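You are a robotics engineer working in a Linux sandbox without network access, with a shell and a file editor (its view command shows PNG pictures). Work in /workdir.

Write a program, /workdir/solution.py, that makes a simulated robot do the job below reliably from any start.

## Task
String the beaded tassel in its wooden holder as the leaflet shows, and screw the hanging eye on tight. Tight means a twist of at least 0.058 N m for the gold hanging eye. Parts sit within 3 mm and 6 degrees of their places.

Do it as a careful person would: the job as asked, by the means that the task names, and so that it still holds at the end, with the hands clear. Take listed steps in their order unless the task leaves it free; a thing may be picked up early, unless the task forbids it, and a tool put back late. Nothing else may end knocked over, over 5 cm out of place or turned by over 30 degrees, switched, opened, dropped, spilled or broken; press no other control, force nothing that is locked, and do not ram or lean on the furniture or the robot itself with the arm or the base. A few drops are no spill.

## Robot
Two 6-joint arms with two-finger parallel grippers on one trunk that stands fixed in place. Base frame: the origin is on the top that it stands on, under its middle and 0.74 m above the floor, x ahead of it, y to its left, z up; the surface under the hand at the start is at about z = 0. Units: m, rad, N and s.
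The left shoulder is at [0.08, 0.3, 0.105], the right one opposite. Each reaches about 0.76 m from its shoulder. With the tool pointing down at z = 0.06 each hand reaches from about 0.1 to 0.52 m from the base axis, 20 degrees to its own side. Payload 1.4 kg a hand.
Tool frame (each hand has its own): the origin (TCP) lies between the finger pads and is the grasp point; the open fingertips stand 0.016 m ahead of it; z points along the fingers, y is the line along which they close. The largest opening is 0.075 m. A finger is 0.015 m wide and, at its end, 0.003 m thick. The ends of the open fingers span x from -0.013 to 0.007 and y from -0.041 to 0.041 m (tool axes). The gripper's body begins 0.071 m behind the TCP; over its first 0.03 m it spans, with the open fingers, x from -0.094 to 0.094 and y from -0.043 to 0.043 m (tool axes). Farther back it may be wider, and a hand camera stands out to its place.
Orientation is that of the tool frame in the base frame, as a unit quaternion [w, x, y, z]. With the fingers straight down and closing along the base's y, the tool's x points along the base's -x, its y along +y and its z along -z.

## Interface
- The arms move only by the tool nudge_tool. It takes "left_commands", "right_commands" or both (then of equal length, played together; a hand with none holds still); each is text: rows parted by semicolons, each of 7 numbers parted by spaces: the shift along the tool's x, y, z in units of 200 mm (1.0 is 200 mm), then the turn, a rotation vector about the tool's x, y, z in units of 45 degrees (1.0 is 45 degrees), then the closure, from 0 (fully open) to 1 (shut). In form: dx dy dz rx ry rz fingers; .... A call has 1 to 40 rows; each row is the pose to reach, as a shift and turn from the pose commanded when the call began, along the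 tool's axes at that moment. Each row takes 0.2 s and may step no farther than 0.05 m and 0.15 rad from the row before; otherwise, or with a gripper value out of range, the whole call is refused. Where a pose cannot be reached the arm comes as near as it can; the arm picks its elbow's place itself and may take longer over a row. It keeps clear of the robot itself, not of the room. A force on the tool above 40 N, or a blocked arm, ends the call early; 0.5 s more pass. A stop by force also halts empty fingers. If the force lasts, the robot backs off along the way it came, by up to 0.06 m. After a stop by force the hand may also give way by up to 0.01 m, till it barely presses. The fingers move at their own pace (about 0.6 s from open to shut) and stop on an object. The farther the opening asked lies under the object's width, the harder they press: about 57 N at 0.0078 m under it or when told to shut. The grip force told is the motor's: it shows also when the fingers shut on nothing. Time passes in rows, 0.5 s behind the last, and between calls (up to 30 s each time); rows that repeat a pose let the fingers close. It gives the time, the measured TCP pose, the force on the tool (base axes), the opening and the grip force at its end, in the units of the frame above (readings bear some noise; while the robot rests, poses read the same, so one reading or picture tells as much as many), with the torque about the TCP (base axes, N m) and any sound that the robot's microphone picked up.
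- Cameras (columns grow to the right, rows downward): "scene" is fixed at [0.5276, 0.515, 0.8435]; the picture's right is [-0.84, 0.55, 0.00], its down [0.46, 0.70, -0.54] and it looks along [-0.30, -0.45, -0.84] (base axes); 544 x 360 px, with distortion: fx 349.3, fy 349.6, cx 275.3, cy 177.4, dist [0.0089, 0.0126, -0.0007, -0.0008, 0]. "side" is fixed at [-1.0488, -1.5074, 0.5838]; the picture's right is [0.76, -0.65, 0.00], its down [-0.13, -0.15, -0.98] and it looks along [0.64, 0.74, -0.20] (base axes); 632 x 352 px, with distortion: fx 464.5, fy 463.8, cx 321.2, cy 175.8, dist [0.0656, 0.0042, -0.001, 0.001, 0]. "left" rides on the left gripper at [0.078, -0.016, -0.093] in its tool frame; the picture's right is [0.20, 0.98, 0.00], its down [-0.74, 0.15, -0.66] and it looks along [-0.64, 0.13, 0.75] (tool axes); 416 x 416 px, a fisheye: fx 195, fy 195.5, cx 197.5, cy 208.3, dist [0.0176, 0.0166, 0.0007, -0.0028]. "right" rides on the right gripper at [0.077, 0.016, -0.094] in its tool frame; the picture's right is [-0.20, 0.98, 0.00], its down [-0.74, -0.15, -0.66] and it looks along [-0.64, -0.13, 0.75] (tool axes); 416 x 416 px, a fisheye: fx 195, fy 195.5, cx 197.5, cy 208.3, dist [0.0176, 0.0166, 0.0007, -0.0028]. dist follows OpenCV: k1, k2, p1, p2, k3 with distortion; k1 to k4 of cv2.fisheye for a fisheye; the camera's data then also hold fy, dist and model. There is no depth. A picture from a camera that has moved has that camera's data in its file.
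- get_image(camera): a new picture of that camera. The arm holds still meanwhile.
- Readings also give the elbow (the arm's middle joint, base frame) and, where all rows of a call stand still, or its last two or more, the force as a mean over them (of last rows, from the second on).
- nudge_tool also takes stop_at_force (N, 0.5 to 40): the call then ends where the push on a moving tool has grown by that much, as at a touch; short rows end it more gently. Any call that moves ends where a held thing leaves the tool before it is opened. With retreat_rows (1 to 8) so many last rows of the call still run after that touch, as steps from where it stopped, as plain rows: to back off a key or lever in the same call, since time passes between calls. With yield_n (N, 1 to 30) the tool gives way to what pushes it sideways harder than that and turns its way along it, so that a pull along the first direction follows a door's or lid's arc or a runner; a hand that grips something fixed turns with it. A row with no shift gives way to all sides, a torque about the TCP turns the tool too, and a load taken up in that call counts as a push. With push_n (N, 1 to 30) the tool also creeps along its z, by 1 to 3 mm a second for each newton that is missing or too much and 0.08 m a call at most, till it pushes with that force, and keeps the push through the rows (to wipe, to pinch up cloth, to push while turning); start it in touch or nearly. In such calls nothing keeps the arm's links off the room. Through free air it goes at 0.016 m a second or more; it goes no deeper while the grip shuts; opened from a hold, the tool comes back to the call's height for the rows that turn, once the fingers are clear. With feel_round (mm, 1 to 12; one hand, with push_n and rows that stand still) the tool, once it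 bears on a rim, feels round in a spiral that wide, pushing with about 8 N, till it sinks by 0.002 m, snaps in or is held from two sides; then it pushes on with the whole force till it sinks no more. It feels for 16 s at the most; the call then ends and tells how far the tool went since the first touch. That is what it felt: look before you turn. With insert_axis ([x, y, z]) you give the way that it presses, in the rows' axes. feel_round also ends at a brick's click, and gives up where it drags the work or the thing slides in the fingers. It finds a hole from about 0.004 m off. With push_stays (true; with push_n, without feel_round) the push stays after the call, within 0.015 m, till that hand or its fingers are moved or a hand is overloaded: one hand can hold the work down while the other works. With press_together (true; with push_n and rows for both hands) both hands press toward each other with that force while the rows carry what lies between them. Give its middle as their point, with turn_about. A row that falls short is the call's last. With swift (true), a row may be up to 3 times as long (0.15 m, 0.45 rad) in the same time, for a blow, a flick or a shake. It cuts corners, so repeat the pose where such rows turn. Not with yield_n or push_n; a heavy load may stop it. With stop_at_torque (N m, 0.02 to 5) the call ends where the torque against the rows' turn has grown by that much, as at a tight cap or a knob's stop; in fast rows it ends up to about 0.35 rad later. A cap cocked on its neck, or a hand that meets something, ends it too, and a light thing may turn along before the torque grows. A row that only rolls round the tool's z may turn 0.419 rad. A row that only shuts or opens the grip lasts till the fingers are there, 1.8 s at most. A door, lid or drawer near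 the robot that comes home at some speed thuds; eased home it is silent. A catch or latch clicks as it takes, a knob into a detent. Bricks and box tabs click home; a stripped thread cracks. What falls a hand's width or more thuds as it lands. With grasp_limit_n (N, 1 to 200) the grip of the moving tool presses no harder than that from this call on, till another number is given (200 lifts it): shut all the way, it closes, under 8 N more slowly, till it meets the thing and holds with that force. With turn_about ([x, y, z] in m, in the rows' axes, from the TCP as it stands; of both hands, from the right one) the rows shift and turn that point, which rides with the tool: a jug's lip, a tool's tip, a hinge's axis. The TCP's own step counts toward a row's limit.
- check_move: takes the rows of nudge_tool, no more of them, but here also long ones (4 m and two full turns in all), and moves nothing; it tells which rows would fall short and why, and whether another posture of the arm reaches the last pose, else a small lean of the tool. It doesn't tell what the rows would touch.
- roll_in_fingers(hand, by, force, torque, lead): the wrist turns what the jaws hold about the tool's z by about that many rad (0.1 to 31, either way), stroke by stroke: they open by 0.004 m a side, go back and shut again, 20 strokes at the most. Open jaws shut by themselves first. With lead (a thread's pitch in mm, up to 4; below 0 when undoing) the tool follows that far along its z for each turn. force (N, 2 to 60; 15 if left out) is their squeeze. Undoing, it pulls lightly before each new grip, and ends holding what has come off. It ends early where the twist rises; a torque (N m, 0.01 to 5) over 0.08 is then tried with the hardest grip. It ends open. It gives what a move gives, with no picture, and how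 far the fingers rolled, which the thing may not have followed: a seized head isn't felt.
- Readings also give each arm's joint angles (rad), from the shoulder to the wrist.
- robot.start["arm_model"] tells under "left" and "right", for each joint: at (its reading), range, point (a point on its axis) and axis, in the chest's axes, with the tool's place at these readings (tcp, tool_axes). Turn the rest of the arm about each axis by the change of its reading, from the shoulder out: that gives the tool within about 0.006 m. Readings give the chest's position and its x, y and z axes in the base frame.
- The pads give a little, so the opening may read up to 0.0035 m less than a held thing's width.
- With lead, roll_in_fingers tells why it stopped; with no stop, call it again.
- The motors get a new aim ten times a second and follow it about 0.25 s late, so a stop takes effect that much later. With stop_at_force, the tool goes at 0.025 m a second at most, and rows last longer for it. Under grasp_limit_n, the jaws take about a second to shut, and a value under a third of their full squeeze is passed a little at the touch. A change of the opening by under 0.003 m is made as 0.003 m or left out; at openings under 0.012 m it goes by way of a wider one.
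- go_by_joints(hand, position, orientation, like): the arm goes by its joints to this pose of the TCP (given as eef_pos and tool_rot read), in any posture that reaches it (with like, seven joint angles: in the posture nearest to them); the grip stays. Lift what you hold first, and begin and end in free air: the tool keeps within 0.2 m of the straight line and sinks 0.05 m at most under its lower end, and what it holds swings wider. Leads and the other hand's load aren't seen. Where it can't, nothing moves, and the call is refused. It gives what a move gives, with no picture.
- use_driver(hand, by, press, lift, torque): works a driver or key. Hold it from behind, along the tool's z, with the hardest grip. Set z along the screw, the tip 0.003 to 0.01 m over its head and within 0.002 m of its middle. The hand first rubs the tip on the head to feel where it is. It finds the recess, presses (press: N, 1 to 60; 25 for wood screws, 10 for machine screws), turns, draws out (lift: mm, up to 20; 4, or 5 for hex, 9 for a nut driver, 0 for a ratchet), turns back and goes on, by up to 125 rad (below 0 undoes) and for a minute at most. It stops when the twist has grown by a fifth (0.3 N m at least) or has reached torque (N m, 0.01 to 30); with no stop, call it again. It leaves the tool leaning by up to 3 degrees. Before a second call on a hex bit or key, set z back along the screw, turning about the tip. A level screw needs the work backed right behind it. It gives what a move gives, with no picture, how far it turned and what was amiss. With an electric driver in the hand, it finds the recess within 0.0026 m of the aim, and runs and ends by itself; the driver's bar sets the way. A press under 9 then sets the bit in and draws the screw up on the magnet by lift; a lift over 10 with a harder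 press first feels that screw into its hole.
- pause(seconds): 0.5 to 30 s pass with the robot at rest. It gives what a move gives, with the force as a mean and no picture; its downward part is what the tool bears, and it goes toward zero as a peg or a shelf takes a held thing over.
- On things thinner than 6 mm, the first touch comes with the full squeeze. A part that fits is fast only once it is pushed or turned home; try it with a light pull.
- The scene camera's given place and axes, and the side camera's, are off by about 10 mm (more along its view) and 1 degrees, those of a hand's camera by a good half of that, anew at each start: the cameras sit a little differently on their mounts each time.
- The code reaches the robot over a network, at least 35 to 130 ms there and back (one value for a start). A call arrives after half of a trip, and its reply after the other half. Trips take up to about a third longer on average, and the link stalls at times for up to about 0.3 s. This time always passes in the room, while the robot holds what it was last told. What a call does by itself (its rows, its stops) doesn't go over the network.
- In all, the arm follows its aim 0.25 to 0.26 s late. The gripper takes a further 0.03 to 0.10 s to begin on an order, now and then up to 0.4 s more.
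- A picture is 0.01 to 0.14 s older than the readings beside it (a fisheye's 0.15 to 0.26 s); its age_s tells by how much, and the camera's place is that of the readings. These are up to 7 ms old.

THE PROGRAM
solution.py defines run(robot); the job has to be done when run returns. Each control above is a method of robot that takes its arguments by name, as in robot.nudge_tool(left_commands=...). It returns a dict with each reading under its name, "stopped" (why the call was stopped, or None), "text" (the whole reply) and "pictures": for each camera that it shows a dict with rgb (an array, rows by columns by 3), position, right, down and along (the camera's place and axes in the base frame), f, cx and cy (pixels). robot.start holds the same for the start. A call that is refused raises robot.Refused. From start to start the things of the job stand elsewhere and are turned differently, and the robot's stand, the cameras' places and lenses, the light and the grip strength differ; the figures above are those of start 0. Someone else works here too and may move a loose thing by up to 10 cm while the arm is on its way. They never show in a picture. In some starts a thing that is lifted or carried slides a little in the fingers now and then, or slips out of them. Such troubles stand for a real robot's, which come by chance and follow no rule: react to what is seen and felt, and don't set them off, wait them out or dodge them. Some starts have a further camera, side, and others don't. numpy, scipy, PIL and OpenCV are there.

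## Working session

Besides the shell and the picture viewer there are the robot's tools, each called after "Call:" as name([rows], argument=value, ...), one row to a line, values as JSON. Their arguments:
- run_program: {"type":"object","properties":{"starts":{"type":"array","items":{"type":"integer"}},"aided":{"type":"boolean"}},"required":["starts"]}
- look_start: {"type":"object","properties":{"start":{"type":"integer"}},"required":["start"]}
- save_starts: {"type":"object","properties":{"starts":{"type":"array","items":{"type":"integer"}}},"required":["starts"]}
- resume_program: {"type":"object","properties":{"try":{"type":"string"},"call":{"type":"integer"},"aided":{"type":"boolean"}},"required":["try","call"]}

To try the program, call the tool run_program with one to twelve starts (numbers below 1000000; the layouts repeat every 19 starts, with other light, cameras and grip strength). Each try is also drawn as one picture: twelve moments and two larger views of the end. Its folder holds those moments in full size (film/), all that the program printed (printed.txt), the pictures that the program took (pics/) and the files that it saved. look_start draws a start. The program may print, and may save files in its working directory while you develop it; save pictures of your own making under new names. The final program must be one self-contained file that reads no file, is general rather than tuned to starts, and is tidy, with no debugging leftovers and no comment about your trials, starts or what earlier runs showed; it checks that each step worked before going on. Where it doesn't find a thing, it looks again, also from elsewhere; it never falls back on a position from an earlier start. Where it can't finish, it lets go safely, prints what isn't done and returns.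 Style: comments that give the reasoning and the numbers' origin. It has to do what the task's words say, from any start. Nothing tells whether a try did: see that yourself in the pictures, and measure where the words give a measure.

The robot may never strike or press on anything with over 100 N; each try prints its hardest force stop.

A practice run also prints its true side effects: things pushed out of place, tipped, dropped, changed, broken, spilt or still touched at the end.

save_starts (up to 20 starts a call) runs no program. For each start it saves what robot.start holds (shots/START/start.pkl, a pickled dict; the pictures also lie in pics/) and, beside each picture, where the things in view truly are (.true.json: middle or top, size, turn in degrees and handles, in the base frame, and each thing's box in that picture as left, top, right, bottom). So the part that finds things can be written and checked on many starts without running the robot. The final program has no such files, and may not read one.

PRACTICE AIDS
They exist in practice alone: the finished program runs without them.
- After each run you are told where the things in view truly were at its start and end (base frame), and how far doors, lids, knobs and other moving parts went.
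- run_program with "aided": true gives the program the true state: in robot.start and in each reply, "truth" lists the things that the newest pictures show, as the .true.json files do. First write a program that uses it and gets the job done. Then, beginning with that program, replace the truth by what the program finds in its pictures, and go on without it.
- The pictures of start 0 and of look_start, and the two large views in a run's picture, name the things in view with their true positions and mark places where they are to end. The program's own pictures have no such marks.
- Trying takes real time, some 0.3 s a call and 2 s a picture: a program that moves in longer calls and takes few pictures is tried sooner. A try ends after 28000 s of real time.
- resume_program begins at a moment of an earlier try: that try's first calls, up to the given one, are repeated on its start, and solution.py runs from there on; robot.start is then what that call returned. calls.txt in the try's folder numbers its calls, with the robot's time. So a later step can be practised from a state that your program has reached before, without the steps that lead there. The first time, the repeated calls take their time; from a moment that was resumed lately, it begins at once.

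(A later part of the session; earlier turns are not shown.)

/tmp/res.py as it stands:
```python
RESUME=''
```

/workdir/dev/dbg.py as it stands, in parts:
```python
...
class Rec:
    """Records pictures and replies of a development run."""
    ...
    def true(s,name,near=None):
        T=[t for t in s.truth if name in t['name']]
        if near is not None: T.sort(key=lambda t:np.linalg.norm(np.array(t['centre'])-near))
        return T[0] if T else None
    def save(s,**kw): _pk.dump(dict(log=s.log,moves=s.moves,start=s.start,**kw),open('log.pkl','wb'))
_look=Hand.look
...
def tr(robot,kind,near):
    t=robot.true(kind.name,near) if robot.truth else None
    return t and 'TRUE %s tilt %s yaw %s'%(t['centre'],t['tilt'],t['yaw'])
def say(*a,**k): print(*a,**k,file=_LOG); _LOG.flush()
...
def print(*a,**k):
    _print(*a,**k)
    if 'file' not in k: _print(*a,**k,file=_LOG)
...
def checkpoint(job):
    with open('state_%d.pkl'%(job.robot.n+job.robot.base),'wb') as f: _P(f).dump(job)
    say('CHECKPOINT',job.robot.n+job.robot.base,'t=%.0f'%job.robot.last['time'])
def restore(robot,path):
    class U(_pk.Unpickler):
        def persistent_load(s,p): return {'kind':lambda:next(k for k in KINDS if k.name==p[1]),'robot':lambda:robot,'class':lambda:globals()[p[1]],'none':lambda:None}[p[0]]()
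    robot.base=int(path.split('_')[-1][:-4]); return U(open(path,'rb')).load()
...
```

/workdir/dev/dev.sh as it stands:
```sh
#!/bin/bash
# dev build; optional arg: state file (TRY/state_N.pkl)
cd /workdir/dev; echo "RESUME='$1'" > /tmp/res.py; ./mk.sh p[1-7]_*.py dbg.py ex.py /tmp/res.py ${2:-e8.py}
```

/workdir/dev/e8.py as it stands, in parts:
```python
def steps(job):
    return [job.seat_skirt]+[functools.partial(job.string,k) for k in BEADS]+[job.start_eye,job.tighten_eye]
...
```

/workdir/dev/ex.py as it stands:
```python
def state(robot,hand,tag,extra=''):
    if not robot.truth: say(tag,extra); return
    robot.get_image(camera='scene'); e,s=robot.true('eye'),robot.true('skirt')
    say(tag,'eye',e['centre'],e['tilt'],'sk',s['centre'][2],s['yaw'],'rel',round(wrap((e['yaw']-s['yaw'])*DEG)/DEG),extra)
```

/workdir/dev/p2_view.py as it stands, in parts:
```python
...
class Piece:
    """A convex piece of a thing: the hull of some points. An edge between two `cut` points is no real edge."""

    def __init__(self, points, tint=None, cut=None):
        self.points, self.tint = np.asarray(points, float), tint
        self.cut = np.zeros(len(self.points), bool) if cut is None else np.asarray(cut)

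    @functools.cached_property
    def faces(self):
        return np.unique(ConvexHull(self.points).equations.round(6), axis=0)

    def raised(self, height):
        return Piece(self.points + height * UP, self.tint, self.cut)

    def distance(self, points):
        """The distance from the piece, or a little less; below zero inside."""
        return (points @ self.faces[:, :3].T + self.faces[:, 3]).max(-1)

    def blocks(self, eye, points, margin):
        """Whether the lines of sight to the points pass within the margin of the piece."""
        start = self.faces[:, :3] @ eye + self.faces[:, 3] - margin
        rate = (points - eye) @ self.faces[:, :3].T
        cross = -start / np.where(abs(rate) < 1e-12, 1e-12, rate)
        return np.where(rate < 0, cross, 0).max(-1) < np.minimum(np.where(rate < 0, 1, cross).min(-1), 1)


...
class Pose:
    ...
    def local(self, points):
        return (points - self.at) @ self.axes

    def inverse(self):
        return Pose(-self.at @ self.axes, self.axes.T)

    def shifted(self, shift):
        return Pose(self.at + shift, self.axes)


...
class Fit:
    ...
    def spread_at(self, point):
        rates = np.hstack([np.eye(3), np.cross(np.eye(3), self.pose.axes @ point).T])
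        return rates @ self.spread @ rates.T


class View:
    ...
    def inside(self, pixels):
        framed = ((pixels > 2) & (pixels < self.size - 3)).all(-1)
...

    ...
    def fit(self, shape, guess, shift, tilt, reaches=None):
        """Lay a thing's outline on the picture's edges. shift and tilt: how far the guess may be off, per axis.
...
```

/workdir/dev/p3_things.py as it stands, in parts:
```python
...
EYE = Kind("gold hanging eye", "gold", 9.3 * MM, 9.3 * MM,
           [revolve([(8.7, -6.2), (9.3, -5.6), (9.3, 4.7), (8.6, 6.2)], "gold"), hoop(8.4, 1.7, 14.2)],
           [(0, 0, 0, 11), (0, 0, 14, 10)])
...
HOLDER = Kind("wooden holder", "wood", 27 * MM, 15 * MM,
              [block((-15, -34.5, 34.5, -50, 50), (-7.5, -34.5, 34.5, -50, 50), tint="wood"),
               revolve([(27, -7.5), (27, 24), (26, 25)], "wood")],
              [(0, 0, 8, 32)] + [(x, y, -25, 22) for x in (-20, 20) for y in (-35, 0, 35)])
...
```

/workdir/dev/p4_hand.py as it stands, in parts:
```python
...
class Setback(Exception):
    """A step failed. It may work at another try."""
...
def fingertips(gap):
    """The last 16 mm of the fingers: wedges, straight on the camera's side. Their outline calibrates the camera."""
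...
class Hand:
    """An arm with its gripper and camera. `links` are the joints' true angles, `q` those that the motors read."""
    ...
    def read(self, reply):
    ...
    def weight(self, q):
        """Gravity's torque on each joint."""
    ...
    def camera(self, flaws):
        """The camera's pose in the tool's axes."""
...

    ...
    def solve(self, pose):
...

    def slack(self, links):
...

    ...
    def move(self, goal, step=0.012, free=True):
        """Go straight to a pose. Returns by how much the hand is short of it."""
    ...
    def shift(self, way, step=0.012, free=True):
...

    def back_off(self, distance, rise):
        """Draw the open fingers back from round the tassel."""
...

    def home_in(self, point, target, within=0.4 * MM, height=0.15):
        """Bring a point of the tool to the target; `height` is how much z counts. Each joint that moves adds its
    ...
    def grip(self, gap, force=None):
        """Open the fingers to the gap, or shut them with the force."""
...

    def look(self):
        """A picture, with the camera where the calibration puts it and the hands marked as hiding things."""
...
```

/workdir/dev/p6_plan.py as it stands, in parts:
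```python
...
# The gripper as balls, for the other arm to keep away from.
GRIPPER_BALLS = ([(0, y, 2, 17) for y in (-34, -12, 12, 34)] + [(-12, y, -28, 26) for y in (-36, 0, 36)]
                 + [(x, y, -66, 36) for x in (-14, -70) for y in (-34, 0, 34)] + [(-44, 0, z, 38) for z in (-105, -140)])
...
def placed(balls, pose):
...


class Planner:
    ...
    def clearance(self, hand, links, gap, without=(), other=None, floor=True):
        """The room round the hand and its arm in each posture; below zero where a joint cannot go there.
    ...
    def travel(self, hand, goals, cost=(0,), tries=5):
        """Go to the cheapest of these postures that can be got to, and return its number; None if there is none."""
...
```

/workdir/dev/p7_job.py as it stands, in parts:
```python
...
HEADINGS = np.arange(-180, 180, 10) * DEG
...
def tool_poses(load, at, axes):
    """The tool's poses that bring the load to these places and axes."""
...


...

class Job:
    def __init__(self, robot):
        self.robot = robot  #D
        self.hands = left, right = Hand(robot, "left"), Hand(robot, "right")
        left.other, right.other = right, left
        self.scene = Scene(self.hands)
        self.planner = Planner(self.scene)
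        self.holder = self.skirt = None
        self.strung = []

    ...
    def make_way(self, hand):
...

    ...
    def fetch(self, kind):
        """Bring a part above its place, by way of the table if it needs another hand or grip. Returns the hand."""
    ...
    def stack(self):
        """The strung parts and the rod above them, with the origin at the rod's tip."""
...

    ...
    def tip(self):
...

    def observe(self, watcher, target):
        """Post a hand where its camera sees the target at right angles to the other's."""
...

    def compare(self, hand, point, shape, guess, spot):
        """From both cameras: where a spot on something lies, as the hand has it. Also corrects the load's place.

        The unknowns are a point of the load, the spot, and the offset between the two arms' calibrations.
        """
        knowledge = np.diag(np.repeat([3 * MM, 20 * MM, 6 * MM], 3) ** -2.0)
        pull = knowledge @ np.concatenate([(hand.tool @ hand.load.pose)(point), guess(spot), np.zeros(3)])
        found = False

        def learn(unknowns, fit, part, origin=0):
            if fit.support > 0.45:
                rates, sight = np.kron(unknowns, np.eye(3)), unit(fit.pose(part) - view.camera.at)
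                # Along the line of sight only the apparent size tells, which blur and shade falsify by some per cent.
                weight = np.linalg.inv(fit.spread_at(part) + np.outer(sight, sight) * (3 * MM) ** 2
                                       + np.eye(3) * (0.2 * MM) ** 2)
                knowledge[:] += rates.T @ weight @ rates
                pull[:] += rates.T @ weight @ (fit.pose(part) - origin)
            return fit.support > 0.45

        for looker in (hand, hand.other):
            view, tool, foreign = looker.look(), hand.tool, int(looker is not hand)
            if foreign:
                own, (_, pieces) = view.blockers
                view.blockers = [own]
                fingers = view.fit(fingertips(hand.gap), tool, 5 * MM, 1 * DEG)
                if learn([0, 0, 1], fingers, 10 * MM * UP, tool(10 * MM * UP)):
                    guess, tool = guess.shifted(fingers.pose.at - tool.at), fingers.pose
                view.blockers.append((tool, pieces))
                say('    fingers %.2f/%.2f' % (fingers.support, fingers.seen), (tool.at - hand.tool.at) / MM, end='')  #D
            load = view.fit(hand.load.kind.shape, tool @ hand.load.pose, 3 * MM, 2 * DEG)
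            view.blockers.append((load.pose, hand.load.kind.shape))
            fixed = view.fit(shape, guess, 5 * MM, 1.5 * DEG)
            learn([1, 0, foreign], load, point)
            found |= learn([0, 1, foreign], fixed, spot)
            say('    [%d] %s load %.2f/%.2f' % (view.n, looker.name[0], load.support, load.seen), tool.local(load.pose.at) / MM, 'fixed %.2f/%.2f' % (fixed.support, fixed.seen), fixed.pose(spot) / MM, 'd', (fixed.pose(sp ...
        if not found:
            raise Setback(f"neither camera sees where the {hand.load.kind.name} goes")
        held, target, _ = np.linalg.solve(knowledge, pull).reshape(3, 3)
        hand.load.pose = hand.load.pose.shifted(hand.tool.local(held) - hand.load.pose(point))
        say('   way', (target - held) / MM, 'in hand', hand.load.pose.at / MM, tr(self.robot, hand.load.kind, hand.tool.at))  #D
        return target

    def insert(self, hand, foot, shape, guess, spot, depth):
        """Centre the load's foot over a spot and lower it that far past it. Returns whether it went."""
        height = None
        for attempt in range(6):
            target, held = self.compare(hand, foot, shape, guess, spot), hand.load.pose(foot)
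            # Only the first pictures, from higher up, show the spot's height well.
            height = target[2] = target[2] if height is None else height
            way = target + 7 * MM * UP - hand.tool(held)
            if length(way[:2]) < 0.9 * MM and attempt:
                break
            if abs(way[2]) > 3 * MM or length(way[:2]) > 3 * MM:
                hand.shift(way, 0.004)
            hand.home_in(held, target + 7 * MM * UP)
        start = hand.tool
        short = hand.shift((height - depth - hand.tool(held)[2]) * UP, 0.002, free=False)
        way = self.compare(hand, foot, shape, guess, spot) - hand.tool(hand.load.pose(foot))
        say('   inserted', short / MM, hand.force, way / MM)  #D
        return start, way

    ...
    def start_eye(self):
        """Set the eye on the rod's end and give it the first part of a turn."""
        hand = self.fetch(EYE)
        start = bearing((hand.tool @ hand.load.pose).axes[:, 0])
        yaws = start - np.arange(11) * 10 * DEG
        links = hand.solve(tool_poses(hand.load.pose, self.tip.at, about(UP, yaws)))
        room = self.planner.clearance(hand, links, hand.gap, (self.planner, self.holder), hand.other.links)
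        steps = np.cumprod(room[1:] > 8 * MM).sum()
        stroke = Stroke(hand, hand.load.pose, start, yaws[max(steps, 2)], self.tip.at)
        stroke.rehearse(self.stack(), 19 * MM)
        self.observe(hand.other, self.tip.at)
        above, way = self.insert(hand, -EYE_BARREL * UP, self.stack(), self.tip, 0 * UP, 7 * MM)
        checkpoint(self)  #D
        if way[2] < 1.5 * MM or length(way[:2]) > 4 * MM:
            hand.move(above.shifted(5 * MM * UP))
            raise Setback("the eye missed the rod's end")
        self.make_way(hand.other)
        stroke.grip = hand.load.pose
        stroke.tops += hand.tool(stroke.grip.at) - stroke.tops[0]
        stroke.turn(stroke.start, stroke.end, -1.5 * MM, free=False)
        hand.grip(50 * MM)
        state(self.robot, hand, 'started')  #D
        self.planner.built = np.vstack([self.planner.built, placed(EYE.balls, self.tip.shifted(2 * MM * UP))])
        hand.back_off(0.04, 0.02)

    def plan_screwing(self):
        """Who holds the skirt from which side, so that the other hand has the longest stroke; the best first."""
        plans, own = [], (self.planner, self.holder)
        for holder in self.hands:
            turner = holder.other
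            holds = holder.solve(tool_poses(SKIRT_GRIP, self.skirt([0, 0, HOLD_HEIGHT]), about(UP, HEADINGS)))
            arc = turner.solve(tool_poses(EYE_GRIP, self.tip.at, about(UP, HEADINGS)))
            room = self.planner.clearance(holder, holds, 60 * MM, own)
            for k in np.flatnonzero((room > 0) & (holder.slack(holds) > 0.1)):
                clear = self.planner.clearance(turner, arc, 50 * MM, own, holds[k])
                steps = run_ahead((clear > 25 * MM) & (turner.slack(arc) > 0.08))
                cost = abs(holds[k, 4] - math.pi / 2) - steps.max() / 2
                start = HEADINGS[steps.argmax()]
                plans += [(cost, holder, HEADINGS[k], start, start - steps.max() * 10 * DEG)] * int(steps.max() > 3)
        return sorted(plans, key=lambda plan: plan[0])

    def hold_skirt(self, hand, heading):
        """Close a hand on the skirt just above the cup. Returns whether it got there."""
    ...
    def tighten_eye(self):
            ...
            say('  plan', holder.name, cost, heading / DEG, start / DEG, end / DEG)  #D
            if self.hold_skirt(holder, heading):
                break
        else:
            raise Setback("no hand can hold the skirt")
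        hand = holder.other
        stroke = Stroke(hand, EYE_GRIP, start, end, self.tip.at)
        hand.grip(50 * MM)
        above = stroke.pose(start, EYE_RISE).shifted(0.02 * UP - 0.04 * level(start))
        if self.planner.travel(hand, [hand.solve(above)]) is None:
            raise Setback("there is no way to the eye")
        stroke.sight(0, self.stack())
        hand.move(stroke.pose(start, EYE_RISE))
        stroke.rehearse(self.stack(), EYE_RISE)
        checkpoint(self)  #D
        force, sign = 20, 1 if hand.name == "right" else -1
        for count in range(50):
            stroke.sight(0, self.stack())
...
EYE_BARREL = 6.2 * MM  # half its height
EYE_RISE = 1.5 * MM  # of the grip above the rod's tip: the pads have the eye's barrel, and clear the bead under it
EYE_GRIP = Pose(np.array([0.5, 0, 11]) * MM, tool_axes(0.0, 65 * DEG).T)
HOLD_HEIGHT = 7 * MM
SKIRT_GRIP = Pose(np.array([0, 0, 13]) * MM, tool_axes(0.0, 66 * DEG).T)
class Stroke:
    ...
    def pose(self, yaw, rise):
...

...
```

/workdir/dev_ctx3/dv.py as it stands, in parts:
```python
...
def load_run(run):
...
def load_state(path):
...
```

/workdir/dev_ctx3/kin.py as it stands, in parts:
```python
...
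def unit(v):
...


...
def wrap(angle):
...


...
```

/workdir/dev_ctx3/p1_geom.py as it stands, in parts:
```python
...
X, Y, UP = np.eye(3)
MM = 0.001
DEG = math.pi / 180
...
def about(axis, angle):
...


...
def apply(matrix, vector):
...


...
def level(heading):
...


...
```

```bash
cd /workdir/dev; cat > ed.py <<'EOF'
def sub(f,a,b):
    s=open(f).read(); assert s.count(a)==1,(f,s.count(a),a); open(f,'w').write(s.replace(a,b))
def cut(f,a,b,new):
    s=open(f).read(); assert s.count(a)==1,(f,s.count(a),a); i=s.index(a); j=s.index(b,i+1) if b else len(s); open(f,'w').write(s[:i]+new+s[j:])
EOF
python3 - <<'EOF'
from ed import *
cut('p6_plan.py','GRIPPER_BALLS = ','ROOM =','''GRIPPER_BALLS = ([(0, y, 6, 13) for y in (-36, -18, 0, 18, 36)]
                 + [(x, y, z, radius) for y in (-36, -12, 12, 36)
                    for x, z, radius in ((-12, -16, 20), (-10, -44, 20), (-42, -46, 20))]
                 + [(x, y, -76, 19) for x in (-81, -56, -31, -6) for y in (-30, 0, 30)]
                 + [(-44, 0, z, 34) for z in (-105, -130, -155)])
''')
cut('p7_job.py','    def compare(self','    def insert(','''    def compare(self, hand, point, shape, guess, spot):
        """From both cameras: where a point of the load lies in the tool's axes, and where a spot on something else is.

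        The unknowns are those two places and the offset between the two arms' calibrations. Each piece of evidence
        tells the sum of some of them, with a covariance.
        """
        # The load lies where it was taken, to 1 mm or so, unless it has slid down in the fingers.
        evidence = [((1, 0, 0), (hand.tool @ hand.load.pose)(point), np.diag([1.2 * MM, 1.2 * MM, 2.5 * MM]) ** 2),
                    ((0, 1, 0), guess(spot), np.eye(3) * (20 * MM) ** 2),
                    ((0, 0, 1), np.zeros(3), np.eye(3) * (5 * MM) ** 2)]

        def learn(unknowns, fit, part, origin=0):
            if fit.support > 0.5:
                # Along the line of sight only the apparent size tells, which blur and shade falsify by some per cent.
                sight = fit.pose(part) - view.camera.at
                spread = fit.spread_at(part) + np.outer(sight, sight) * 0.03 ** 2 + np.eye(3) * (0.25 * MM) ** 2
                evidence.append((unknowns, fit.pose(part) - origin, spread))
            return fit.support > 0.5

        for looker in (hand, hand.other):
            view, tool, foreign = looker.look(), hand.tool, int(looker is not hand)
            if foreign:
                own, (_, pieces) = view.blockers
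                view.blockers = [own]
                fingers = view.fit(fingertips(hand.gap), tool, 3.5 * MM, 1 * DEG)
                if learn((0, 0, 1), fingers, 10 * MM * UP, tool(10 * MM * UP)):
                    tool = fingers.pose
                view.blockers.append((tool, pieces))
                say('    fingers %.2f/%.2f' % (fingers.support, fingers.seen), (tool.at - hand.tool.at) / MM, end='')  #D
            load = view.fit(hand.load.kind.shape, tool @ hand.load.pose, 3 * MM, 2 * DEG)
            view.blockers.append((load.pose, hand.load.kind.shape))
            fixed = view.fit(shape, guess, 5 * MM, 1.5 * DEG)
            learn((1, 0, foreign), load, point)
            learn((0, 1, foreign), fixed, spot)
            say('    [%d] %s load %.2f/%.2f' % (view.n, looker.name[0], load.support, load.seen), tool.local(load.pose.at) / MM, 'fixed %.2f/%.2f' % (fixed.support, fixed.seen), fixed.pose(spot) / MM, 'd', (fixed.pose(spot) - load.pose(point)) / MM)  #D
        if not any(unknowns[1] for unknowns, _, _ in evidence[3:]):
            raise Setback(f"neither camera sees where the {hand.load.kind.name} goes")
        held, target, _ = fuse(evidence)
        say('   way', (target - held) / MM, 'slid', (hand.tool.local(held) - hand.load.pose(point)) / MM, tr(self.robot, hand.load.kind, hand.tool.at))  #D
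        return hand.tool.local(held), target

''')
sub('p7_job.py','''class Job:
''','''def fuse(evidence):
    """The three vectors that agree best with the evidence. What disagrees with the rest counts less and less."""
    rates = np.array([np.kron(unknowns, np.eye(3)) for unknowns, _, _ in evidence])
    values = np.array([value for _, value, _ in evidence])
    weights, trust = np.linalg.inv([spread for _, _, spread in evidence]), np.ones(len(evidence))
    for _ in range(8):
        weighted = np.swapaxes(rates, 1, 2) @ weights * trust[:, None, None]
        solution = np.linalg.solve((weighted @ rates).sum(0), apply(weighted, values).sum(0))
        misses = values - rates @ solution
        trust = 1 / (1 + (misses * apply(weights, misses)).sum(1) / 6)
    return solution.reshape(3, 3)


class Job:
''')
sub('p7_job.py','''            target, held = self.compare(hand, foot, shape, guess, spot), hand.load.pose(foot)
''','''            held, target = self.compare(hand, foot, shape, guess, spot)
''')
sub('p7_job.py','''        way = self.compare(hand, foot, shape, guess, spot) - hand.tool(hand.load.pose(foot))
''','''        held, target = self.compare(hand, foot, shape, guess, spot)
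        way = target - hand.tool(held)
''')
EOF
cat > e9.py <<'EOF'
def run(robot):
    robot=Rec(robot); self=job=restore(robot,'/workdir/runs/'+RESUME)
    try:
        hand = self.fetch(EYE)
        self.observe(hand.other, self.tip.at); checkpoint(job)
        state(robot,hand,'above')
        above, way = self.insert(hand, -EYE_BARREL * UP, self.stack(), self.tip, 0 * UP, -2 * MM)
        for k in range(5):
            state(robot,hand,'at',hand.force); hand.shift(9*MM*UP,0.003,free=False); state(robot,hand,'pulled',hand.force)
            hand.shift(-11*MM*UP,0.003,free=False)
        hand.grip(50*MM); state(robot,hand,'open')
        self.planner.built = np.vstack([self.planner.built, placed(EYE.balls, self.tip.shifted(2 * MM * UP))])
        hand.back_off(0.04, 0.02); job.done+=1; checkpoint(job)
        self.tighten_eye()
    finally: robot.save()
EOF
./dev.sh 025_start0/state_331.pkl e9.py
```

```text
(no output)
```

Call:
resume_program(try="025_start0", call=331, aided=true)

```text
start 0: the program crashed; ended at 584 s after 95 calls; force stops 0; side effects: tassel skirt is still touched; tassel cap is still touched; picture: runs/026_start0/film.png
truly, at the start (base frame, m): red tassel skirt middle [0.459, 0.392, 0.099], turned 91.0 degrees; gold bell cap middle [0.211, -0.203, 0.008], turned -31.0 degrees; red cord mould middle [0.362, -0.237, 0.012], turned 18.0 degrees; gold spacer ring middle [0.289, -0.17, 0.005], turned 154.0 degrees; green bead middle [0.315, -0.117, 0.011], turned 65.0 degrees; gold spacer ring middle [0.381, 0.145, 0.005], turned -40.0 degrees; white bead middle [0.269, 0.218, 0.009], turned -179.0 degrees; black bead middle [0.388, 0.2, 0.008], turned 169.0 degrees; gold hanging eye middle [0.21, 0.034, 0.009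], turned 117.0 degrees; beaded tassel leaflet middle [0.624, 0.159, 0.133], turned -92.0 degrees
truly, at the end (base frame, m): red tassel skirt middle [0.315, 0.047, 0.108], turned 32.0 degrees; gold bell cap middle [0.315, 0.047, 0.095], turned 2.0 degrees; red cord mould middle [0.315, 0.047, 0.115], turned 67.0 degrees; gold spacer ring middle [0.315, 0.046, 0.131], turned -158.0 degrees; green bead middle [0.315, 0.046, 0.146], turned 92.0 degrees; gold spacer ring middle [0.314, 0.045, 0.161], turned -54.0 degrees; white bead middle [0.314, 0.045, 0.174], turned 170.0 degrees; black bead middle [0.314, 0.045, 0.191], turned 155.0 degrees; gold hanging eye middle [0.313, 0.044, 0.218], turned 170.0 degrees; beaded tassel leaflet middle [0.624, 0.159, 0.133], turned -92.0 degrees
Traceback (most recent call last):
  File "solution.py", line 1666, in run
    self.tighten_eye()
    ~~~~~~~~~~~~~~~~^^
  File "solution.py", line 1517, in tighten_eye
    raise Setback("there is no way to the eye")
<run_path>.Setback: there is no way to the eye
```

```bash
cd /workdir; cut -c1-200 runs/026_start0/log.txt | tail -80
```

```text
gold hanging eye left cost 10.54 heading 209 lean -5
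  seen-map [ 0.1  -0.06  0.  ] miss [ 0.1  -0.55  0.52] [ 1.  -2.6  0. ] gap 18.2
  relay [0.2  0.02 0.01] 80.0 0.4027319931932862
gold hanging eye right cost 0.16 heading 80 lean -10
  seen-map [-0.06 -0.46  0.  ] miss [-0.17  0.2  -1.84] [1.7 2.5 1.3] gap 18.2
  watcher -10 45 0.09 across 1.00
CHECKPOINT 365 t=521
above eye [0.318, 0.047, 0.235] 0 sk 0.107 31.0 rel 138 
    [36] r load 0.92/0.36 [-0.04  0.59  6.53] fixed 0.88/0.73 [318.19  57.72 205.68] d [ -0.07   8.43 -12.61]
    fingers 1.00/1.00 [-0.16  1.58 -1.12]    [37] l load 0.61/0.41 [-0.27 -0.14  8.69] fixed 0.80/1.00 [321.77  54.8  202.62] d [  2.95   1.82 -14.36]
   way [ -1.06   1.78 -14.51] slid [ 0.88  0.31 -2.15] TRUE [0.318, 0.047, 0.235] tilt 0 yaw 169.0
    [41] r load 0.96/0.34 [-0.26  0.42  6.82] fixed 0.90/0.78 [317.32  57.58 205.92] d [-0.29  5.98 -3.78]
    fingers 0.72/1.00 [-0.7   0.97 -0.91]    [42] l load 0.75/0.48 [-0.37 -0.87  8.72] fixed 0.83/1.00 [320.6   55.15 203.03] d [ 2.37  0.82 -5.51]
   way [-1.19  0.86 -5.48] slid [ 0.99  0.15 -2.49] TRUE [0.318, 0.049, 0.225] tilt 1 yaw 168.0
    [47] r load 0.96/0.37 [0.02 0.72 6.45] fixed 0.86/0.75 [317.17  58.09 206.47] d [ 1.23  5.77 -5.71]
    fingers 0.79/1.00 [-0.7   0.39 -1.04]    [48] l load 0.56/0.42 [ 0.21 -0.36  9.38] fixed 0.91/1.00 [321.53  54.62 203.06] d [ 5.15 -0.98 -7.37]
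   way [ 0.27 -0.79 -7.9 ] slid [ 0.84  0.36 -2.06] TRUE [0.317, 0.05, 0.228] tilt 1 yaw 170.0
    [50] r load 0.84/0.37 [-0.38  0.64  7.17] fixed 0.85/0.77 [317.08  57.69 206.09] d [ 1.31  4.81 -0.09]
    fingers 0.53/1.00 [-0.55  1.45 -0.48]    [51] l load 0.73/0.35 [ 0.04 -0.41  8.12] fixed 0.83/0.93 [321.51  54.72 203.5 ] d [ 5.15 -0.33 -1.63]
   way [ 0.6 -0.2 -1.8] slid [ 1.35  0.56 -2.86] TRUE [0.316, 0.05, 0.222] tilt 1 yaw 170.0
   inserted [ 0.24  0.29 -0.25] [-0.2  0.   1.7] [ 0.6 -0.2 -1.8]
at eye [0.316, 0.05, 0.222] 1 sk 0.107 31.0 rel 139 [-0.2  0.   1.7]
pulled eye [0.316, 0.049, 0.224] 0 sk 0.107 31.0 rel 139 [ 0.5  0.4 -1.7]
at eye [0.316, 0.05, 0.218] 0 sk 0.107 31.0 rel 139 [-0.6 -0.4  1.9]
pulled eye [0.316, 0.048, 0.218] 0 sk 0.107 31.0 rel 138 [ 1.1  0.5 -4.1]
at eye [0.316, 0.05, 0.218] 0 sk 0.107 31.0 rel 139 [-0.4 -0.6  3.9]
pulled eye [0.315, 0.049, 0.218] 0 sk 0.107 31.0 rel 138 [-0.4  0.1 -3. ]
at eye [0.315, 0.05, 0.218] 0 sk 0.107 31.0 rel 138 [ 0.4 -0.6  3.3]
pulled eye [0.315, 0.049, 0.218] 0 sk 0.107 31.0 rel 138 [ 0.8  0.3 -2.7]
at eye [0.315, 0.051, 0.218] 0 sk 0.107 31.0 rel 138 [-0.3 -0.5  4.1]
pulled eye [0.315, 0.05, 0.218] 0 sk 0.107 31.0 rel 138 [-0.2 -0.2 -2.4]
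open eye [0.316, 0.049, 0.218] 0 sk 0.107 31.0 rel 138 
CHECKPOINT 405 t=552
  plan left -1.1221313137680928 -80.0 119.99999999999999 79.99999999999999
   hold 0.87/1.00 [  8.18 -48.87 -18.06] [-0.5  0.7  0.8]
   hold 0.87/1.00 [1.53 1.22 4.03] [-2.1  1.5 -0.1]
   hold 0.92/1.00 [-1.38  0.17 -1.72] [-1.1 -1.1 -1.8]
   hold 0.90/1.00 [-1.16 -0.43  0.93] [ 1.2 -0.3 -1.1]
   hold 0.90/1.00 [ 0.68  0.42 -0.02] [ 0.6  0.4 -1.7]
   gap 31.0
   no route right 0 0
```

```bash
cd /workdir/dev; cat > t_j.py <<'EOF'
from dv import *
job=self=load_state('026/405'); own=(job.planner,job.holder)
for holder in job.hands:
    turner=holder.other
    holds = holder.solve(tool_poses(SKIRT_GRIP, self.skirt([0, 0, HOLD_HEIGHT]), about(UP, HEADINGS)))
    arc = turner.solve(tool_poses(EYE_GRIP, self.tip.at, about(UP, HEADINGS)))
    room = self.planner.clearance(holder, holds, 60 * MM, own)
    ok=turner.slack(arc)>0.05
    print(holder.name,'arc',(HEADINGS[ok]/DEG).round().astype(int)); print('   alone         ',(job.planner.clearance(turner,arc,.05,own)[ok]/MM).round().astype(int))
    for k in np.flatnonzero(room>-0.5):
        print('  %4.0f %3.0f %.2f'%(HEADINGS[k]/DEG,room[k]/MM,holder.slack(holds[k])),(job.planner.clearance(turner,arc,.05,own,holds[k])[ok]/MM).round().astype(int))
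EOF
python3 t_j.py
```

```text
left arc [-10   0  10  20  30  40  50  60  70  80  90 100 110 120]
   alone          [108 112 113 113 113 113 112 112 113 113 113 113 112 108]
  -120   7 0.05 [ 8 13 12 12 18 25 32 37 32 25 18 12 12 13]
  -110   7 0.34 [ 9  8 13 12 12 18 25 32 37 32 25 18 12 12]
  -100   7 0.37 [13  9  8 13 12 12 18 25 32 37 32 25 18 12]
   -90   7 0.47 [12 13  9  8 13 12 12 18 25 32 37 32 25 18]
   -80   7 0.51 [12 12 13  9  8 13 12 12 18 25 32 37 32 25]
   -70   7 0.40 [12 12 12 13  9  8 13 12 12 18 25 32 37 32]
   -60   7 0.33 [16 12 12 12 13  9  8 13 12 12 18 25 32 37]
   -50   7 0.29 [20 16 12 12 12 13  9  8 13 12 12 18 25 32]
   -40   7 0.28 [-1 20 16 12 12 12 13  9  8 13 12 12 18 25]
   -30   7 0.31 [-25  -1  20  16  12  12  12  13   9   8  13  12  12  18]
   -20   7 0.37 [-45 -25  -1  20  16  12  12  12  13   9   8  13  12  12]
   -10   7 0.46 [-38 -45 -25  -1  20  16  12  12  12  13   9   8  13  12]
     0   7 0.60 [-15 -38 -45 -25  -1  20  16  12  12  12  13   9   8  13]
    10   7 0.49 [-10 -15 -38 -45 -25  -1  20  16  12  12  12  13   9   8]
    20   7 0.44 [-32 -25 -21 -38 -45 -25  -3   9  16  12  12  12  13   9]
    30   7 0.22 [-41 -41 -36 -23 -38 -45 -25  -4  -3  10  12  12  12  13]
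right arc [-100  -90  -80  -70  -60  -50  -40  -30  -20  -10    0   10   20]
   alone          [115 115 113 112 110 110 109 110 111 113 114 115 115]
   -20   7 0.35 [ 12  12  12  14   1  -7 -25 -46 -38 -16 -18 -25 -21]
   -10   7 0.39 [ 13  12  12  12  16  16  -1 -25 -46 -38 -21 -17 -16]
     0   7 0.46 [  9  13  12  12  12  16  20  -1 -25 -46 -38 -15  -7]
    10   7 0.59 [  8   9  13  12  12  12  16  20  -1 -25 -46 -38 -15]
    20   7 0.75 [ 13   8   9  13  12  12  12  16  20  -1 -25 -46 -38]
    30   7 0.66 [ 12  13   8   9  13  12  12  12  16  20  -1 -25 -46]
    40   7 0.59 [ 12  12  13   8   9  13  12  12  12  16  20  -1 -25]
    50   7 0.56 [18 12 12 13  8  9 13 12 12 12 16 20 -1]
    60   7 0.56 [25 18 12 12 13  8  9 13 12 12 12 16 20]
    70   7 0.59 [32 25 18 12 12 13  8  9 13 12 12 12 16]
    80   7 0.66 [37 32 25 18 12 12 13  8  9 13 12 12 12]
    90   7 0.76 [32 37 32 25 18 12 12 13  8  9 13 12 12]
   100   7 0.60 [25 32 37 32 25 18 12 12 13  8  9 13 12]
   110   7 0.47 [18 25 32 37 32 25 18 12 12 13  8  9 13]
   120   7 0.40 [12 18 25 32 37 32 25 18 12 12 13  8  9]
   130   7 0.18 [12 12 18 25 32 37 32 25 18 12 12 13  8]
```

```bash
cd /workdir/dev; python3 - <<'EOF'
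from ed import *
cut('p2_view.py','    def distance(self, points):','    def blocks(','''    @functools.cached_property
    def bounds(self):
        """The faces, and planes that touch the edges and corners from 26 directions."""
        normals = unit([way for way in itertools.product((-1, 0, 1), repeat=3) if any(way)])
        return np.vstack([self.faces, np.column_stack([normals, -(normals @ self.points.T).max(1)])])

    def distance(self, points):
        """The distance from the piece, or a little less; below zero inside."""
        return (points @ self.bounds[:, :3].T + self.bounds[:, 3]).max(-1)

''')
s=open('dbg.py').read()
s+='''_drive=Hand.drive; _send=Hand.send
def _logged_drive(self,path,closure=None,free=True):
    e=dict(n=self.robot.n,hand=self.name,q0=self.q,l0=self.links,path=np.array(path),extra=self.extra_lead.copy(),free=free,load=self.load and self.load.kind.name)
    _drive(self,path,closure,free); e.update(q1=self.q,l1=self.links,aim=self.arm.inverse(self.aim.at,self.aim.axes),w=self.weight(self.q)); DRIVES.append(e)
Hand.drive=_logged_drive; DRIVES=[]
'''
s=s.replace("moves=s.moves,start","moves=s.moves,drives=DRIVES,start"); open('dbg.py','w').write(s)
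EOF
python3 t_j.py | head -12
```

```text
left arc [-10   0  10  20  30  40  50  60  70  80  90 100 110 120]
   alone          [108 112 113 113 113 113 112 112 113 113 113 113 112 108]
  -120   7 0.05 [21 21 23 26 27 26 32 37 32 26 27 26 23 21]
  -110   7 0.34 [20 21 21 23 26 27 26 32 37 32 26 27 26 23]
  -100   7 0.37 [18 20 21 21 23 26 27 26 32 37 32 26 27 26]
   -90   7 0.47 [18 18 20 21 21 23 26 27 26 32 37 32 26 27]
   -80   7 0.51 [19 18 18 20 21 21 23 26 27 26 32 37 32 26]
   -70   7 0.40 [22 19 18 18 20 21 21 23 26 27 26 32 37 32]
   -60   7 0.33 [24 22 19 18 18 20 21 21 23 26 27 26 32 37]
   -50   7 0.29 [23 24 22 19 18 18 20 21 21 23 26 27 26 32]
   -40   7 0.28 [-1 23 24 22 19 18 18 20 21 21 23 26 27 26]
   -30   7 0.31 [-25  -1  23  24  22  19  18  18  20  21  21  23  26  27]
```

```bash
cd /workdir/dev; python3 - <<'EOF'
from ed import *
sub('p7_job.py','''(clear > 25 * MM) & (turner.slack(arc) > 0.08))
                cost = abs(holds[k, 4] - math.pi / 2) - steps.max() / 2
                start = HEADINGS[steps.argmax()]
                plans += [(cost, holder, HEADINGS[k], start, start - steps.max() * 10 * DEG)] * int(steps.max() > 3)
''','''(clear > 15 * MM) & (turner.slack(arc) > 0.12))
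                start = HEADINGS[steps.argmax()]
                end = start - steps.max() * 10 * DEG
                apart = min(abs(wrap(np.array([start, end]) - HEADINGS[k])).min(), 80 * DEG)
                if steps.max() > 3:
                    cost = 0.5 * abs(holds[k, 4] - math.pi / 2) - 3 * (start - end) - apart
                    plans.append((cost, holder, HEADINGS[k], start, end))
''')
sub('p7_job.py','''        above = stroke.pose(start, EYE_RISE).shifted(0.02 * UP - 0.04 * level(start))
        if self.planner.travel(hand, [hand.solve(above)]) is None:''','''        if self.planner.travel(hand, [hand.solve(stroke.pose(start, 45 * MM))]) is None:''')
sub('p7_job.py','''        hand.grip(50 * MM)
        hand.back_off(0.04, 0.02)
        self.make_way(hand)
''','''        hand.grip(50 * MM)
        hand.shift(45 * MM * UP)
        self.make_way(hand)
''')
EOF
cat > e9.py <<'EOF'
def run(robot):
    robot=Rec(robot); self=job=restore(robot,'/workdir/runs/'+RESUME)
    try:
        hand=[h for h in job.hands if h.load][0]; say(hand.extra_lead*1e3)
        above, way = self.insert(hand, -EYE_BARREL * UP, self.stack(), self.tip, 0 * UP, 0 * MM)
        for k in range(3):
            z=hand.tool
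            state(robot,hand,'at',hand.force); hand.shift(18*MM*UP,0.004,free=False); state(robot,hand,'pulled',hand.force)
            hand.move(z.shifted(-3*MM*UP),0.003,free=False)
        hand.grip(50*MM); state(robot,hand,'open')
        self.planner.built = np.vstack([self.planner.built, placed(EYE.balls, self.tip.shifted(2 * MM * UP))])
        hand.back_off(0.04, 0.02); job.done+=1; checkpoint(job)
        self.tighten_eye()
    finally: robot.save()
EOF
./dev.sh 026_start0/state_365.pkl e9.py
```

```text
(no output)
```

Call:
resume_program(try="026_start0", call=365, aided=true)

```text
start 0: the program ran to its end; ended at 968 s after 295 calls; force stops 0; side effects: none; picture: runs/027_start0/film.png
truly, at the start (base frame, m): red tassel skirt middle [0.459, 0.392, 0.099], turned 91.0 degrees; gold bell cap middle [0.211, -0.203, 0.008], turned -31.0 degrees; red cord mould middle [0.362, -0.237, 0.012], turned 18.0 degrees; gold spacer ring middle [0.289, -0.17, 0.005], turned 154.0 degrees; green bead middle [0.315, -0.117, 0.011], turned 65.0 degrees; gold spacer ring middle [0.381, 0.145, 0.005], turned -40.0 degrees; white bead middle [0.269, 0.218, 0.009], turned -179.0 degrees; black bead middle [0.388, 0.2, 0.008], turned 169.0 degrees; gold hanging eye middle [0.21, 0.034, 0.009], turned 117.0 degrees; beaded tassel leaflet middle [0.624, 0.159, 0.133], turned -92.0 degrees
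truly, at the end (base frame, m): red tassel skirt middle [0.318, 0.051, 0.107], turned 128.0 degrees; gold bell cap middle [0.318, 0.051, 0.094], turned -11.0 degrees; red cord mould middle [0.318, 0.051, 0.114], turned 58.0 degrees; gold spacer ring middle [0.318, 0.051, 0.13], turned -166.0 degrees; green bead middle [0.318, 0.051, 0.145], turned 83.0 degrees; gold spacer ring middle [0.318, 0.051, 0.16], turned -63.0 degrees; white bead middle [0.318, 0.051, 0.174], turned 160.0 degrees; black bead middle [0.318, 0.051, 0.19], turned 149.0 degrees; gold hanging eye middle [0.318, 0.051, 0.214], turned 135.0 degrees; beaded tassel leaflet middle [0.624, 0.159, 0.133], turned -92.0 degrees
```

```bash
cd /workdir; grep -v "^    " runs/027_start0/log.txt | cut -c1-200 | tail -90
```

```text
[[ 0.    0.    0.    0.    0.    0.  ]
 [-0.35  5.26 -0.91 -1.73 -6.51 -1.74]
 [ 1.87 -5.29 10.99 -5.42  4.66  4.43]]
   way [ -1.11   1.84 -14.49] slid [ 0.94  0.28 -2.26] TRUE [0.318, 0.047, 0.235] tilt 0 yaw 169.0
   way [-1.72  0.18 -8.05] slid [ 0.22 -0.33 -1.23] TRUE [0.319, 0.049, 0.228] tilt 2 yaw 167.0
   way [ 1.59 -0.01 -4.69] slid [ 0.66  0.43 -1.67] TRUE [0.316, 0.049, 0.225] tilt 3 yaw 168.0
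   way [-0.99 -0.01 -8.2 ] slid [-0.33  0.29 -0.4 ] TRUE [0.319, 0.049, 0.227] tilt 2 yaw 167.0
   way [-0.39 -2.12 -7.56] slid [-0.45  0.12 -0.52] TRUE [0.318, 0.05, 0.227] tilt 3 yaw 168.0
   way [-0.24  2.24 -7.24] slid [-0.41  0.03 -0.53] TRUE [0.318, 0.047, 0.226] tilt 3 yaw 167.0
   way [ 0.18 -0.44  0.05] slid [ 0.4   0.01 -1.56] TRUE [0.317, 0.05, 0.22] tilt 2 yaw 168.0
   inserted [ 0.05  0.14 -1.27] [-0.2 -0.2  1.5] [ 0.18 -0.44  0.05]
at eye [0.317, 0.05, 0.22] 2 sk 0.107 31.0 rel 137 [-0.2 -0.2  1.5]
pulled eye [0.317, 0.048, 0.229] 1 sk 0.118 29.0 rel 137 [ 0.5  0.  -3.2]
at eye [0.317, 0.049, 0.218] 1 sk 0.107 29.0 rel 138 [0.1 0.3 2.3]
pulled eye [0.318, 0.048, 0.226] 1 sk 0.115 28.0 rel 137 [ 0.1  0.4 -3.6]
at eye [0.318, 0.05, 0.218] 1 sk 0.107 28.0 rel 138 [-0.3 -0.3  1.5]
pulled eye [0.319, 0.049, 0.225] 1 sk 0.114 27.0 rel 138 [ 0.8  1.1 -2.5]
open eye [0.316, 0.05, 0.218] 0 sk 0.107 28.0 rel 138 
CHECKPOINT 411 t=556
  plan right -7.1989426691233245 100.0 20.0 -99.99999999999999
   hold 0.85/1.00 [ -6.59  48.23 -16.44] [-1.4 -0.2  0.6]
   hold 0.89/1.00 [-0.31  1.78 -0.82] [-1.3 -2.1  0.3]
   hold 0.95/1.00 [ 0.27 -0.03  0.46] [-2.1 -1.   0.8]
   gap 34.8
   sight 0 0.70/0.79 [ 2.03  1.37 -1.08] [-0.29 -0.96]
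   sight 1 0.84/0.94 [ 0.15 -6.17 -0.16] [ 2.32 -1.33]
   sight 2 0.71/1.00 [-6.28 -0.43  0.59] [-0.7 -2.4]
CHECKPOINT 433 t=593
stroke 0 eye [0.318, 0.051, 0.218] 0 sk 0.107 19.0 rel 27 (array([0.03]), 'open 0.00', 0.0182, array([321. ,  57.7, 205.5]))
stroke 1 eye [0.318, 0.048, 0.218] 1 sk 0.107 -1.0 rel -70 (array([0.03]), 'open 0.00', 0.0181, array([321.3,  57.3, 206.2]))
   sight 0 0.70/0.82 [ 0.84 -2.72  0.36] [2.17 0.19]
stroke 2 eye [0.318, 0.049, 0.218] 1 sk 0.107 -14.0 rel -176 (array([0.05]), 'open 0.00', 0.0187, array([322.1,  54.5, 206.5]))
stroke 3 eye [0.318, 0.051, 0.217] 0 sk 0.107 -45.0 rel 95 (array([0.04]), 'open 0.00', 0.0182, array([323.2,  56.1, 206. ]))
stroke 4 eye [0.318, 0.049, 0.217] 1 sk 0.107 -60.0 rel -8 (array([0.02]), 'open 0.03', 0.0182, array([321.9,  56.4, 205.2]))
stroke 5 eye [0.317, 0.049, 0.217] 1 sk 0.107 -70.0 rel -116 (array([0.05]), 'open 0.03', 0.0186, array([322.1,  55.9, 206.3]))
   sight 0 0.70/0.83 [ 0.15  1.09 -0.71] [2.16 0.06]
stroke 6 eye [0.318, 0.051, 0.217] 0 sk 0.107 -77.0 rel 132 (array([0.06]), 'open 0.02', 0.0182, array([322.3,  57. , 205.5]))
stroke 7 eye [0.318, 0.05, 0.216] 0 sk 0.107 -95.0 rel 31 (array([0.06]), 'open 0.01', 0.0182, array([322. ,  58. , 206.4]))
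   sight 0 0.74/0.83 [ 2.7  -1.37 -0.67] [3.57 0.54]
stroke 8 eye [0.318, 0.051, 0.216] 0 sk 0.107 -124.0 rel -57 (array([0.06]), 'open -0.01', 0.0185, array([324.7,  56.6, 205.7]))
stroke 9 eye [0.318, 0.051, 0.216] 0 sk 0.107 -131.0 rel -167 (array([0.03]), 'open -0.01', 0.0179, array([324.1,  57.1, 205.5]))
   sight 0 0.75/0.84 [-1.87  1.18  0.21] [2.31 0.71]
stroke 10 eye [0.318, 0.051, 0.216] 0 sk 0.107 -142.0 rel 86 (array([0.02]), 'open -0.01', 0.0184, array([322.2,  58.3, 205.7]))
stroke 11 eye [0.318, 0.051, 0.216] 0 sk 0.107 -148.0 rel -26 (array([0.06]), 'open 0.04', 0.0182, array([323.7,  58.2, 206.3]))
   sight 0 0.68/0.83 [-0.52 -0.14 -0.43] [2.81 0.8 ]
stroke 12 eye [0.317, 0.05, 0.215] 0 sk 0.107 -160.0 rel -132 (array([0.06]), 'open 0.01', 0.0182, array([323.2,  58.1, 205.8]))
stroke 13 eye [0.318, 0.048, 0.215] 1 sk 0.107 -169.0 rel 119 (array([0.05]), 'open -0.01', 0.0184, array([323. ,  56.9, 205.8]))
   sight 0 0.68/0.82 [ 0.15 -1.55  0.29] [ 2.28 -0.05]
stroke 14 eye [0.318, 0.049, 0.215] 1 sk 0.107 -179.0 rel 11 (array([0.04]), 'open 0.02', 0.0181, array([323.1,  55.4, 206.1]))
   sight 0 0.64/0.82 [ 0.48  1.44 -0.12] [3.03 0.55]
stroke 15 eye [0.318, 0.05, 0.215] 0 sk 0.107 176.0 rel -104 (array([0.07]), 'open 0.05', 0.0182, array([323.6,  56.8, 206. ]))
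   sight 0 0.65/0.83 [-0.92 -0.32  1.1 ] [2.67 0.52]
stroke 16 eye [0.318, 0.049, 0.215] 1 sk 0.107 162.0 rel 153 (array([0.03, 0.02, 0.01, 0.06, 0.07, 0.06]), 'open -0.02', 0.0178, array([322.7,  56.5, 207.1]))
   sight 0 0.65/0.82 [ 0.25 -1.43 -0.53] [2.53 0.09]
stroke 17 eye [0.318, 0.049, 0.214] 1 sk 0.107 149.0 rel 50 (array([0.05, 0.04, 0.05, 0.06, 0.06, 0.09]), 'open -0.01', 0.0175, array([322.9,  55.1, 206.6]))
   sight 0 0.68/0.83 [-0.95  0.29 -0.41] [ 1.9  -0.22]
stroke 18 eye [0.319, 0.048, 0.214] 1 sk 0.107 138.0 rel -56 (array([0.02, 0.03, 0.04, 0.08, 0.04, 0.09]), 'open 0.03', 0.0179, array([322. ,  55.4, 206.2]))
   sight 0 0.66/0.83 [ 0.29  0.59 -0.71] [ 2.38 -0.04]
stroke 19 eye [0.317, 0.049, 0.214] 1 sk 0.107 130.0 rel -168 (array([0.03, 0.06, 0.01, 0.05, 0.06, 0.06]), 'open 0.01', 0.0175, array([322.2,  56. , 205.4]))
   sight 0 0.70/0.84 [-1.77  0.91 -0.01] [1.73 0.08]
stroke 20 eye [0.318, 0.049, 0.214] 0 sk 0.107 129.0 rel 75 (array([0.02, 0.08, 0.1 , 0.12, 0.17, 0.21]), 'open 0.02', 0.0175, array([320.5,  56.9, 205.4]))
   sight 0 0.65/0.83 [0.93 0.38 0.52] [1.97 0.32]
stroke 21 eye [0.321, 0.05, 0.214] 1 sk 0.107 127.0 rel 8 (array([0.19, 0.23, 0.23, 0.31]), 'open 0.04', 0.0175, array([321.4,  57.3, 206. ]))
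```

```bash
cd /workdir/dev
cat > e9.py <<'EOF'
def run(robot):
    robot=Rec(robot); self=job=restore(robot,'/workdir/runs/'+RESUME)
    try:
        hand=job.hands[1]; heading=100*DEG
        self.hold_skirt(hand,heading); base=hand.tool
        for dz in (0,-3,4):
          for back in (0,2,4,6):
            hand.grip(50*MM); g=base.shifted(dz*MM*UP-back*MM*level(heading)); hand.move(g.shifted(-8*MM*level(heading)),0.004); hand.move(g,0.003); hand.home_in(0*UP,g.at,0.6*MM,1)
            fit=hand.look().fit(HOLDER.shape,job.holder.pose,4*MM,1.5*DEG); c=fit.pose([0,0,.04]); p=hand.tool(13*MM*UP)
            out=[]
            for f in (6,30,200): hand.grip(0,f); out.append(hand.gap/MM)
            robot.get_image(camera='scene')
            say(dz,back,'seen back %.1f side %.1f up %.1f'%((c-p)@level(heading)/MM,(c-p)@level(heading+90*DEG)/MM,(p-c)[2]/MM),np.array(out),robot.true('skirt')['centre'],robot.true('skirt')['tilt'],robot.true('cap')['centre'])
    finally: robot.save()
EOF
./dev.sh 027_start0/state_411.pkl e9.py
cat > t_k.py <<'EOF'
from dv import *
D=load_run('027')['drives']
for hand in ('left','right'):
  print(hand)
  for j in range(6):
    out=''
    for w in (1,-1):
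      rows=[]
      for e in D:
        if e['hand']!=hand or not e['free']: continue
        p=np.vstack([e['l0'],e['path']])[:,j]; last=p[0]; way=0
        for x in p[1:]:
            if abs(x-last)>1e-3: way=np.sign(x-last); last=x
        if way==w: rows.append((abs(p[-1]-p[0]),(e['aim'][j]-e['q1'][j])*w,(e['path'][-1][j]-e['l1'][j])*w,(e['q1'][j]-e['q0'][j])*w))
      R=np.array(rows).reshape(-1,4)*1e3; big=R[:,0]>25; sm=~big&(R[:,3]>1)
      f=lambda a:'%5.1f±%4.1f(%2d)'%(a.mean(),a.std(),len(a)) if len(a) else ' '*14
      out+=' | %+d lag big %s small %s stuck %d miss %s'%(w,f(R[big,1]),f(R[sm,1]),(~big&~sm).sum(),f(R[:,2]))
    print(j,out)
EOF
python3 t_k.py
```

```text
left
0  | +1 lag big   8.5± 1.5(23) small   8.7± 1.8(11) stuck 1 miss   0.1± 1.9(35) | -1 lag big  11.1± 1.2( 4) small   8.6± 1.7( 7) stuck 0 miss  -0.6± 2.9(11)
1  | +1 lag big  13.0± 3.4(25) small  13.0± 3.7(17) stuck 2 miss   0.2± 4.1(44) | -1 lag big  18.0± 9.3( 3) small  20.7± 3.9( 9) stuck 4 miss   0.4± 5.8(16)
2  | +1 lag big  18.8± 5.7( 2) small                stuck 0 miss   1.5± 8.9( 2) | -1 lag big  16.8± 4.3(27) small                stuck 0 miss   1.4± 5.7(27)
3  | +1 lag big  25.2± 6.4(27) small   8.2± 7.1(23) stuck 0 miss   0.4±13.3(50) | -1 lag big  23.4± 6.4( 2) small  25.4± 5.4(19) stuck 1 miss   0.8± 7.5(22)
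4  | +1 lag big  25.8± 3.1(24) small  25.6± 2.4(27) stuck 1 miss   0.5± 3.9(52) | -1 lag big  22.5± 5.4( 3) small  18.1± 1.9(21) stuck 0 miss   0.8± 3.6(24)
5  | +1 lag big  26.0± 7.9(26) small  11.7± 6.7(16) stuck 0 miss   0.2±12.7(42) | -1 lag big  23.2± 8.3( 5) small  18.3± 4.7(13) stuck 0 miss   1.0± 7.2(18)
right
0  | +1 lag big   8.3± 0.0( 1) small   5.3± 0.0( 1) stuck 0 miss  -0.2± 2.7( 2) | -1 lag big   8.5± 4.4( 3) small   7.2± 0.0( 1) stuck 0 miss   1.8± 5.1( 4)
1  | +1 lag big  19.8± 1.8( 2) small  13.7± 3.0( 8) stuck 2 miss   0.1± 2.5(12) | -1 lag big  17.7± 6.2( 3) small  24.8± 1.5( 5) stuck 0 miss  -1.6± 2.9( 8)
2  | +1 lag big                small  13.4± 0.0( 1) stuck 0 miss  -3.2± 0.0( 1) | -1 lag big  18.3± 0.0( 1) small  15.7± 1.5( 3) stuck 0 miss   1.3± 2.4( 4)
3  | +1 lag big  19.8± 7.3( 4) small  17.9± 8.2( 7) stuck 2 miss  -1.2± 7.4(13) | -1 lag big  22.2± 4.1( 2) small  25.1± 4.4( 7) stuck 0 miss  -0.1± 4.0( 9)
4  | +1 lag big   7.4± 4.6( 2) small   7.5± 1.7( 5) stuck 1 miss  -0.9± 4.3( 8) | -1 lag big  18.9± 3.5( 3) small  16.6± 2.2( 6) stuck 0 miss   1.3± 3.1( 9)
5  | +1 lag big   9.3± 1.1( 2) small  14.2± 4.1( 4) stuck 0 miss  -1.2± 4.0( 6) | -1 lag big  18.9± 4.9( 3) small  18.5± 0.7( 2) stuck 0 miss   0.0± 5.6( 5)
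```

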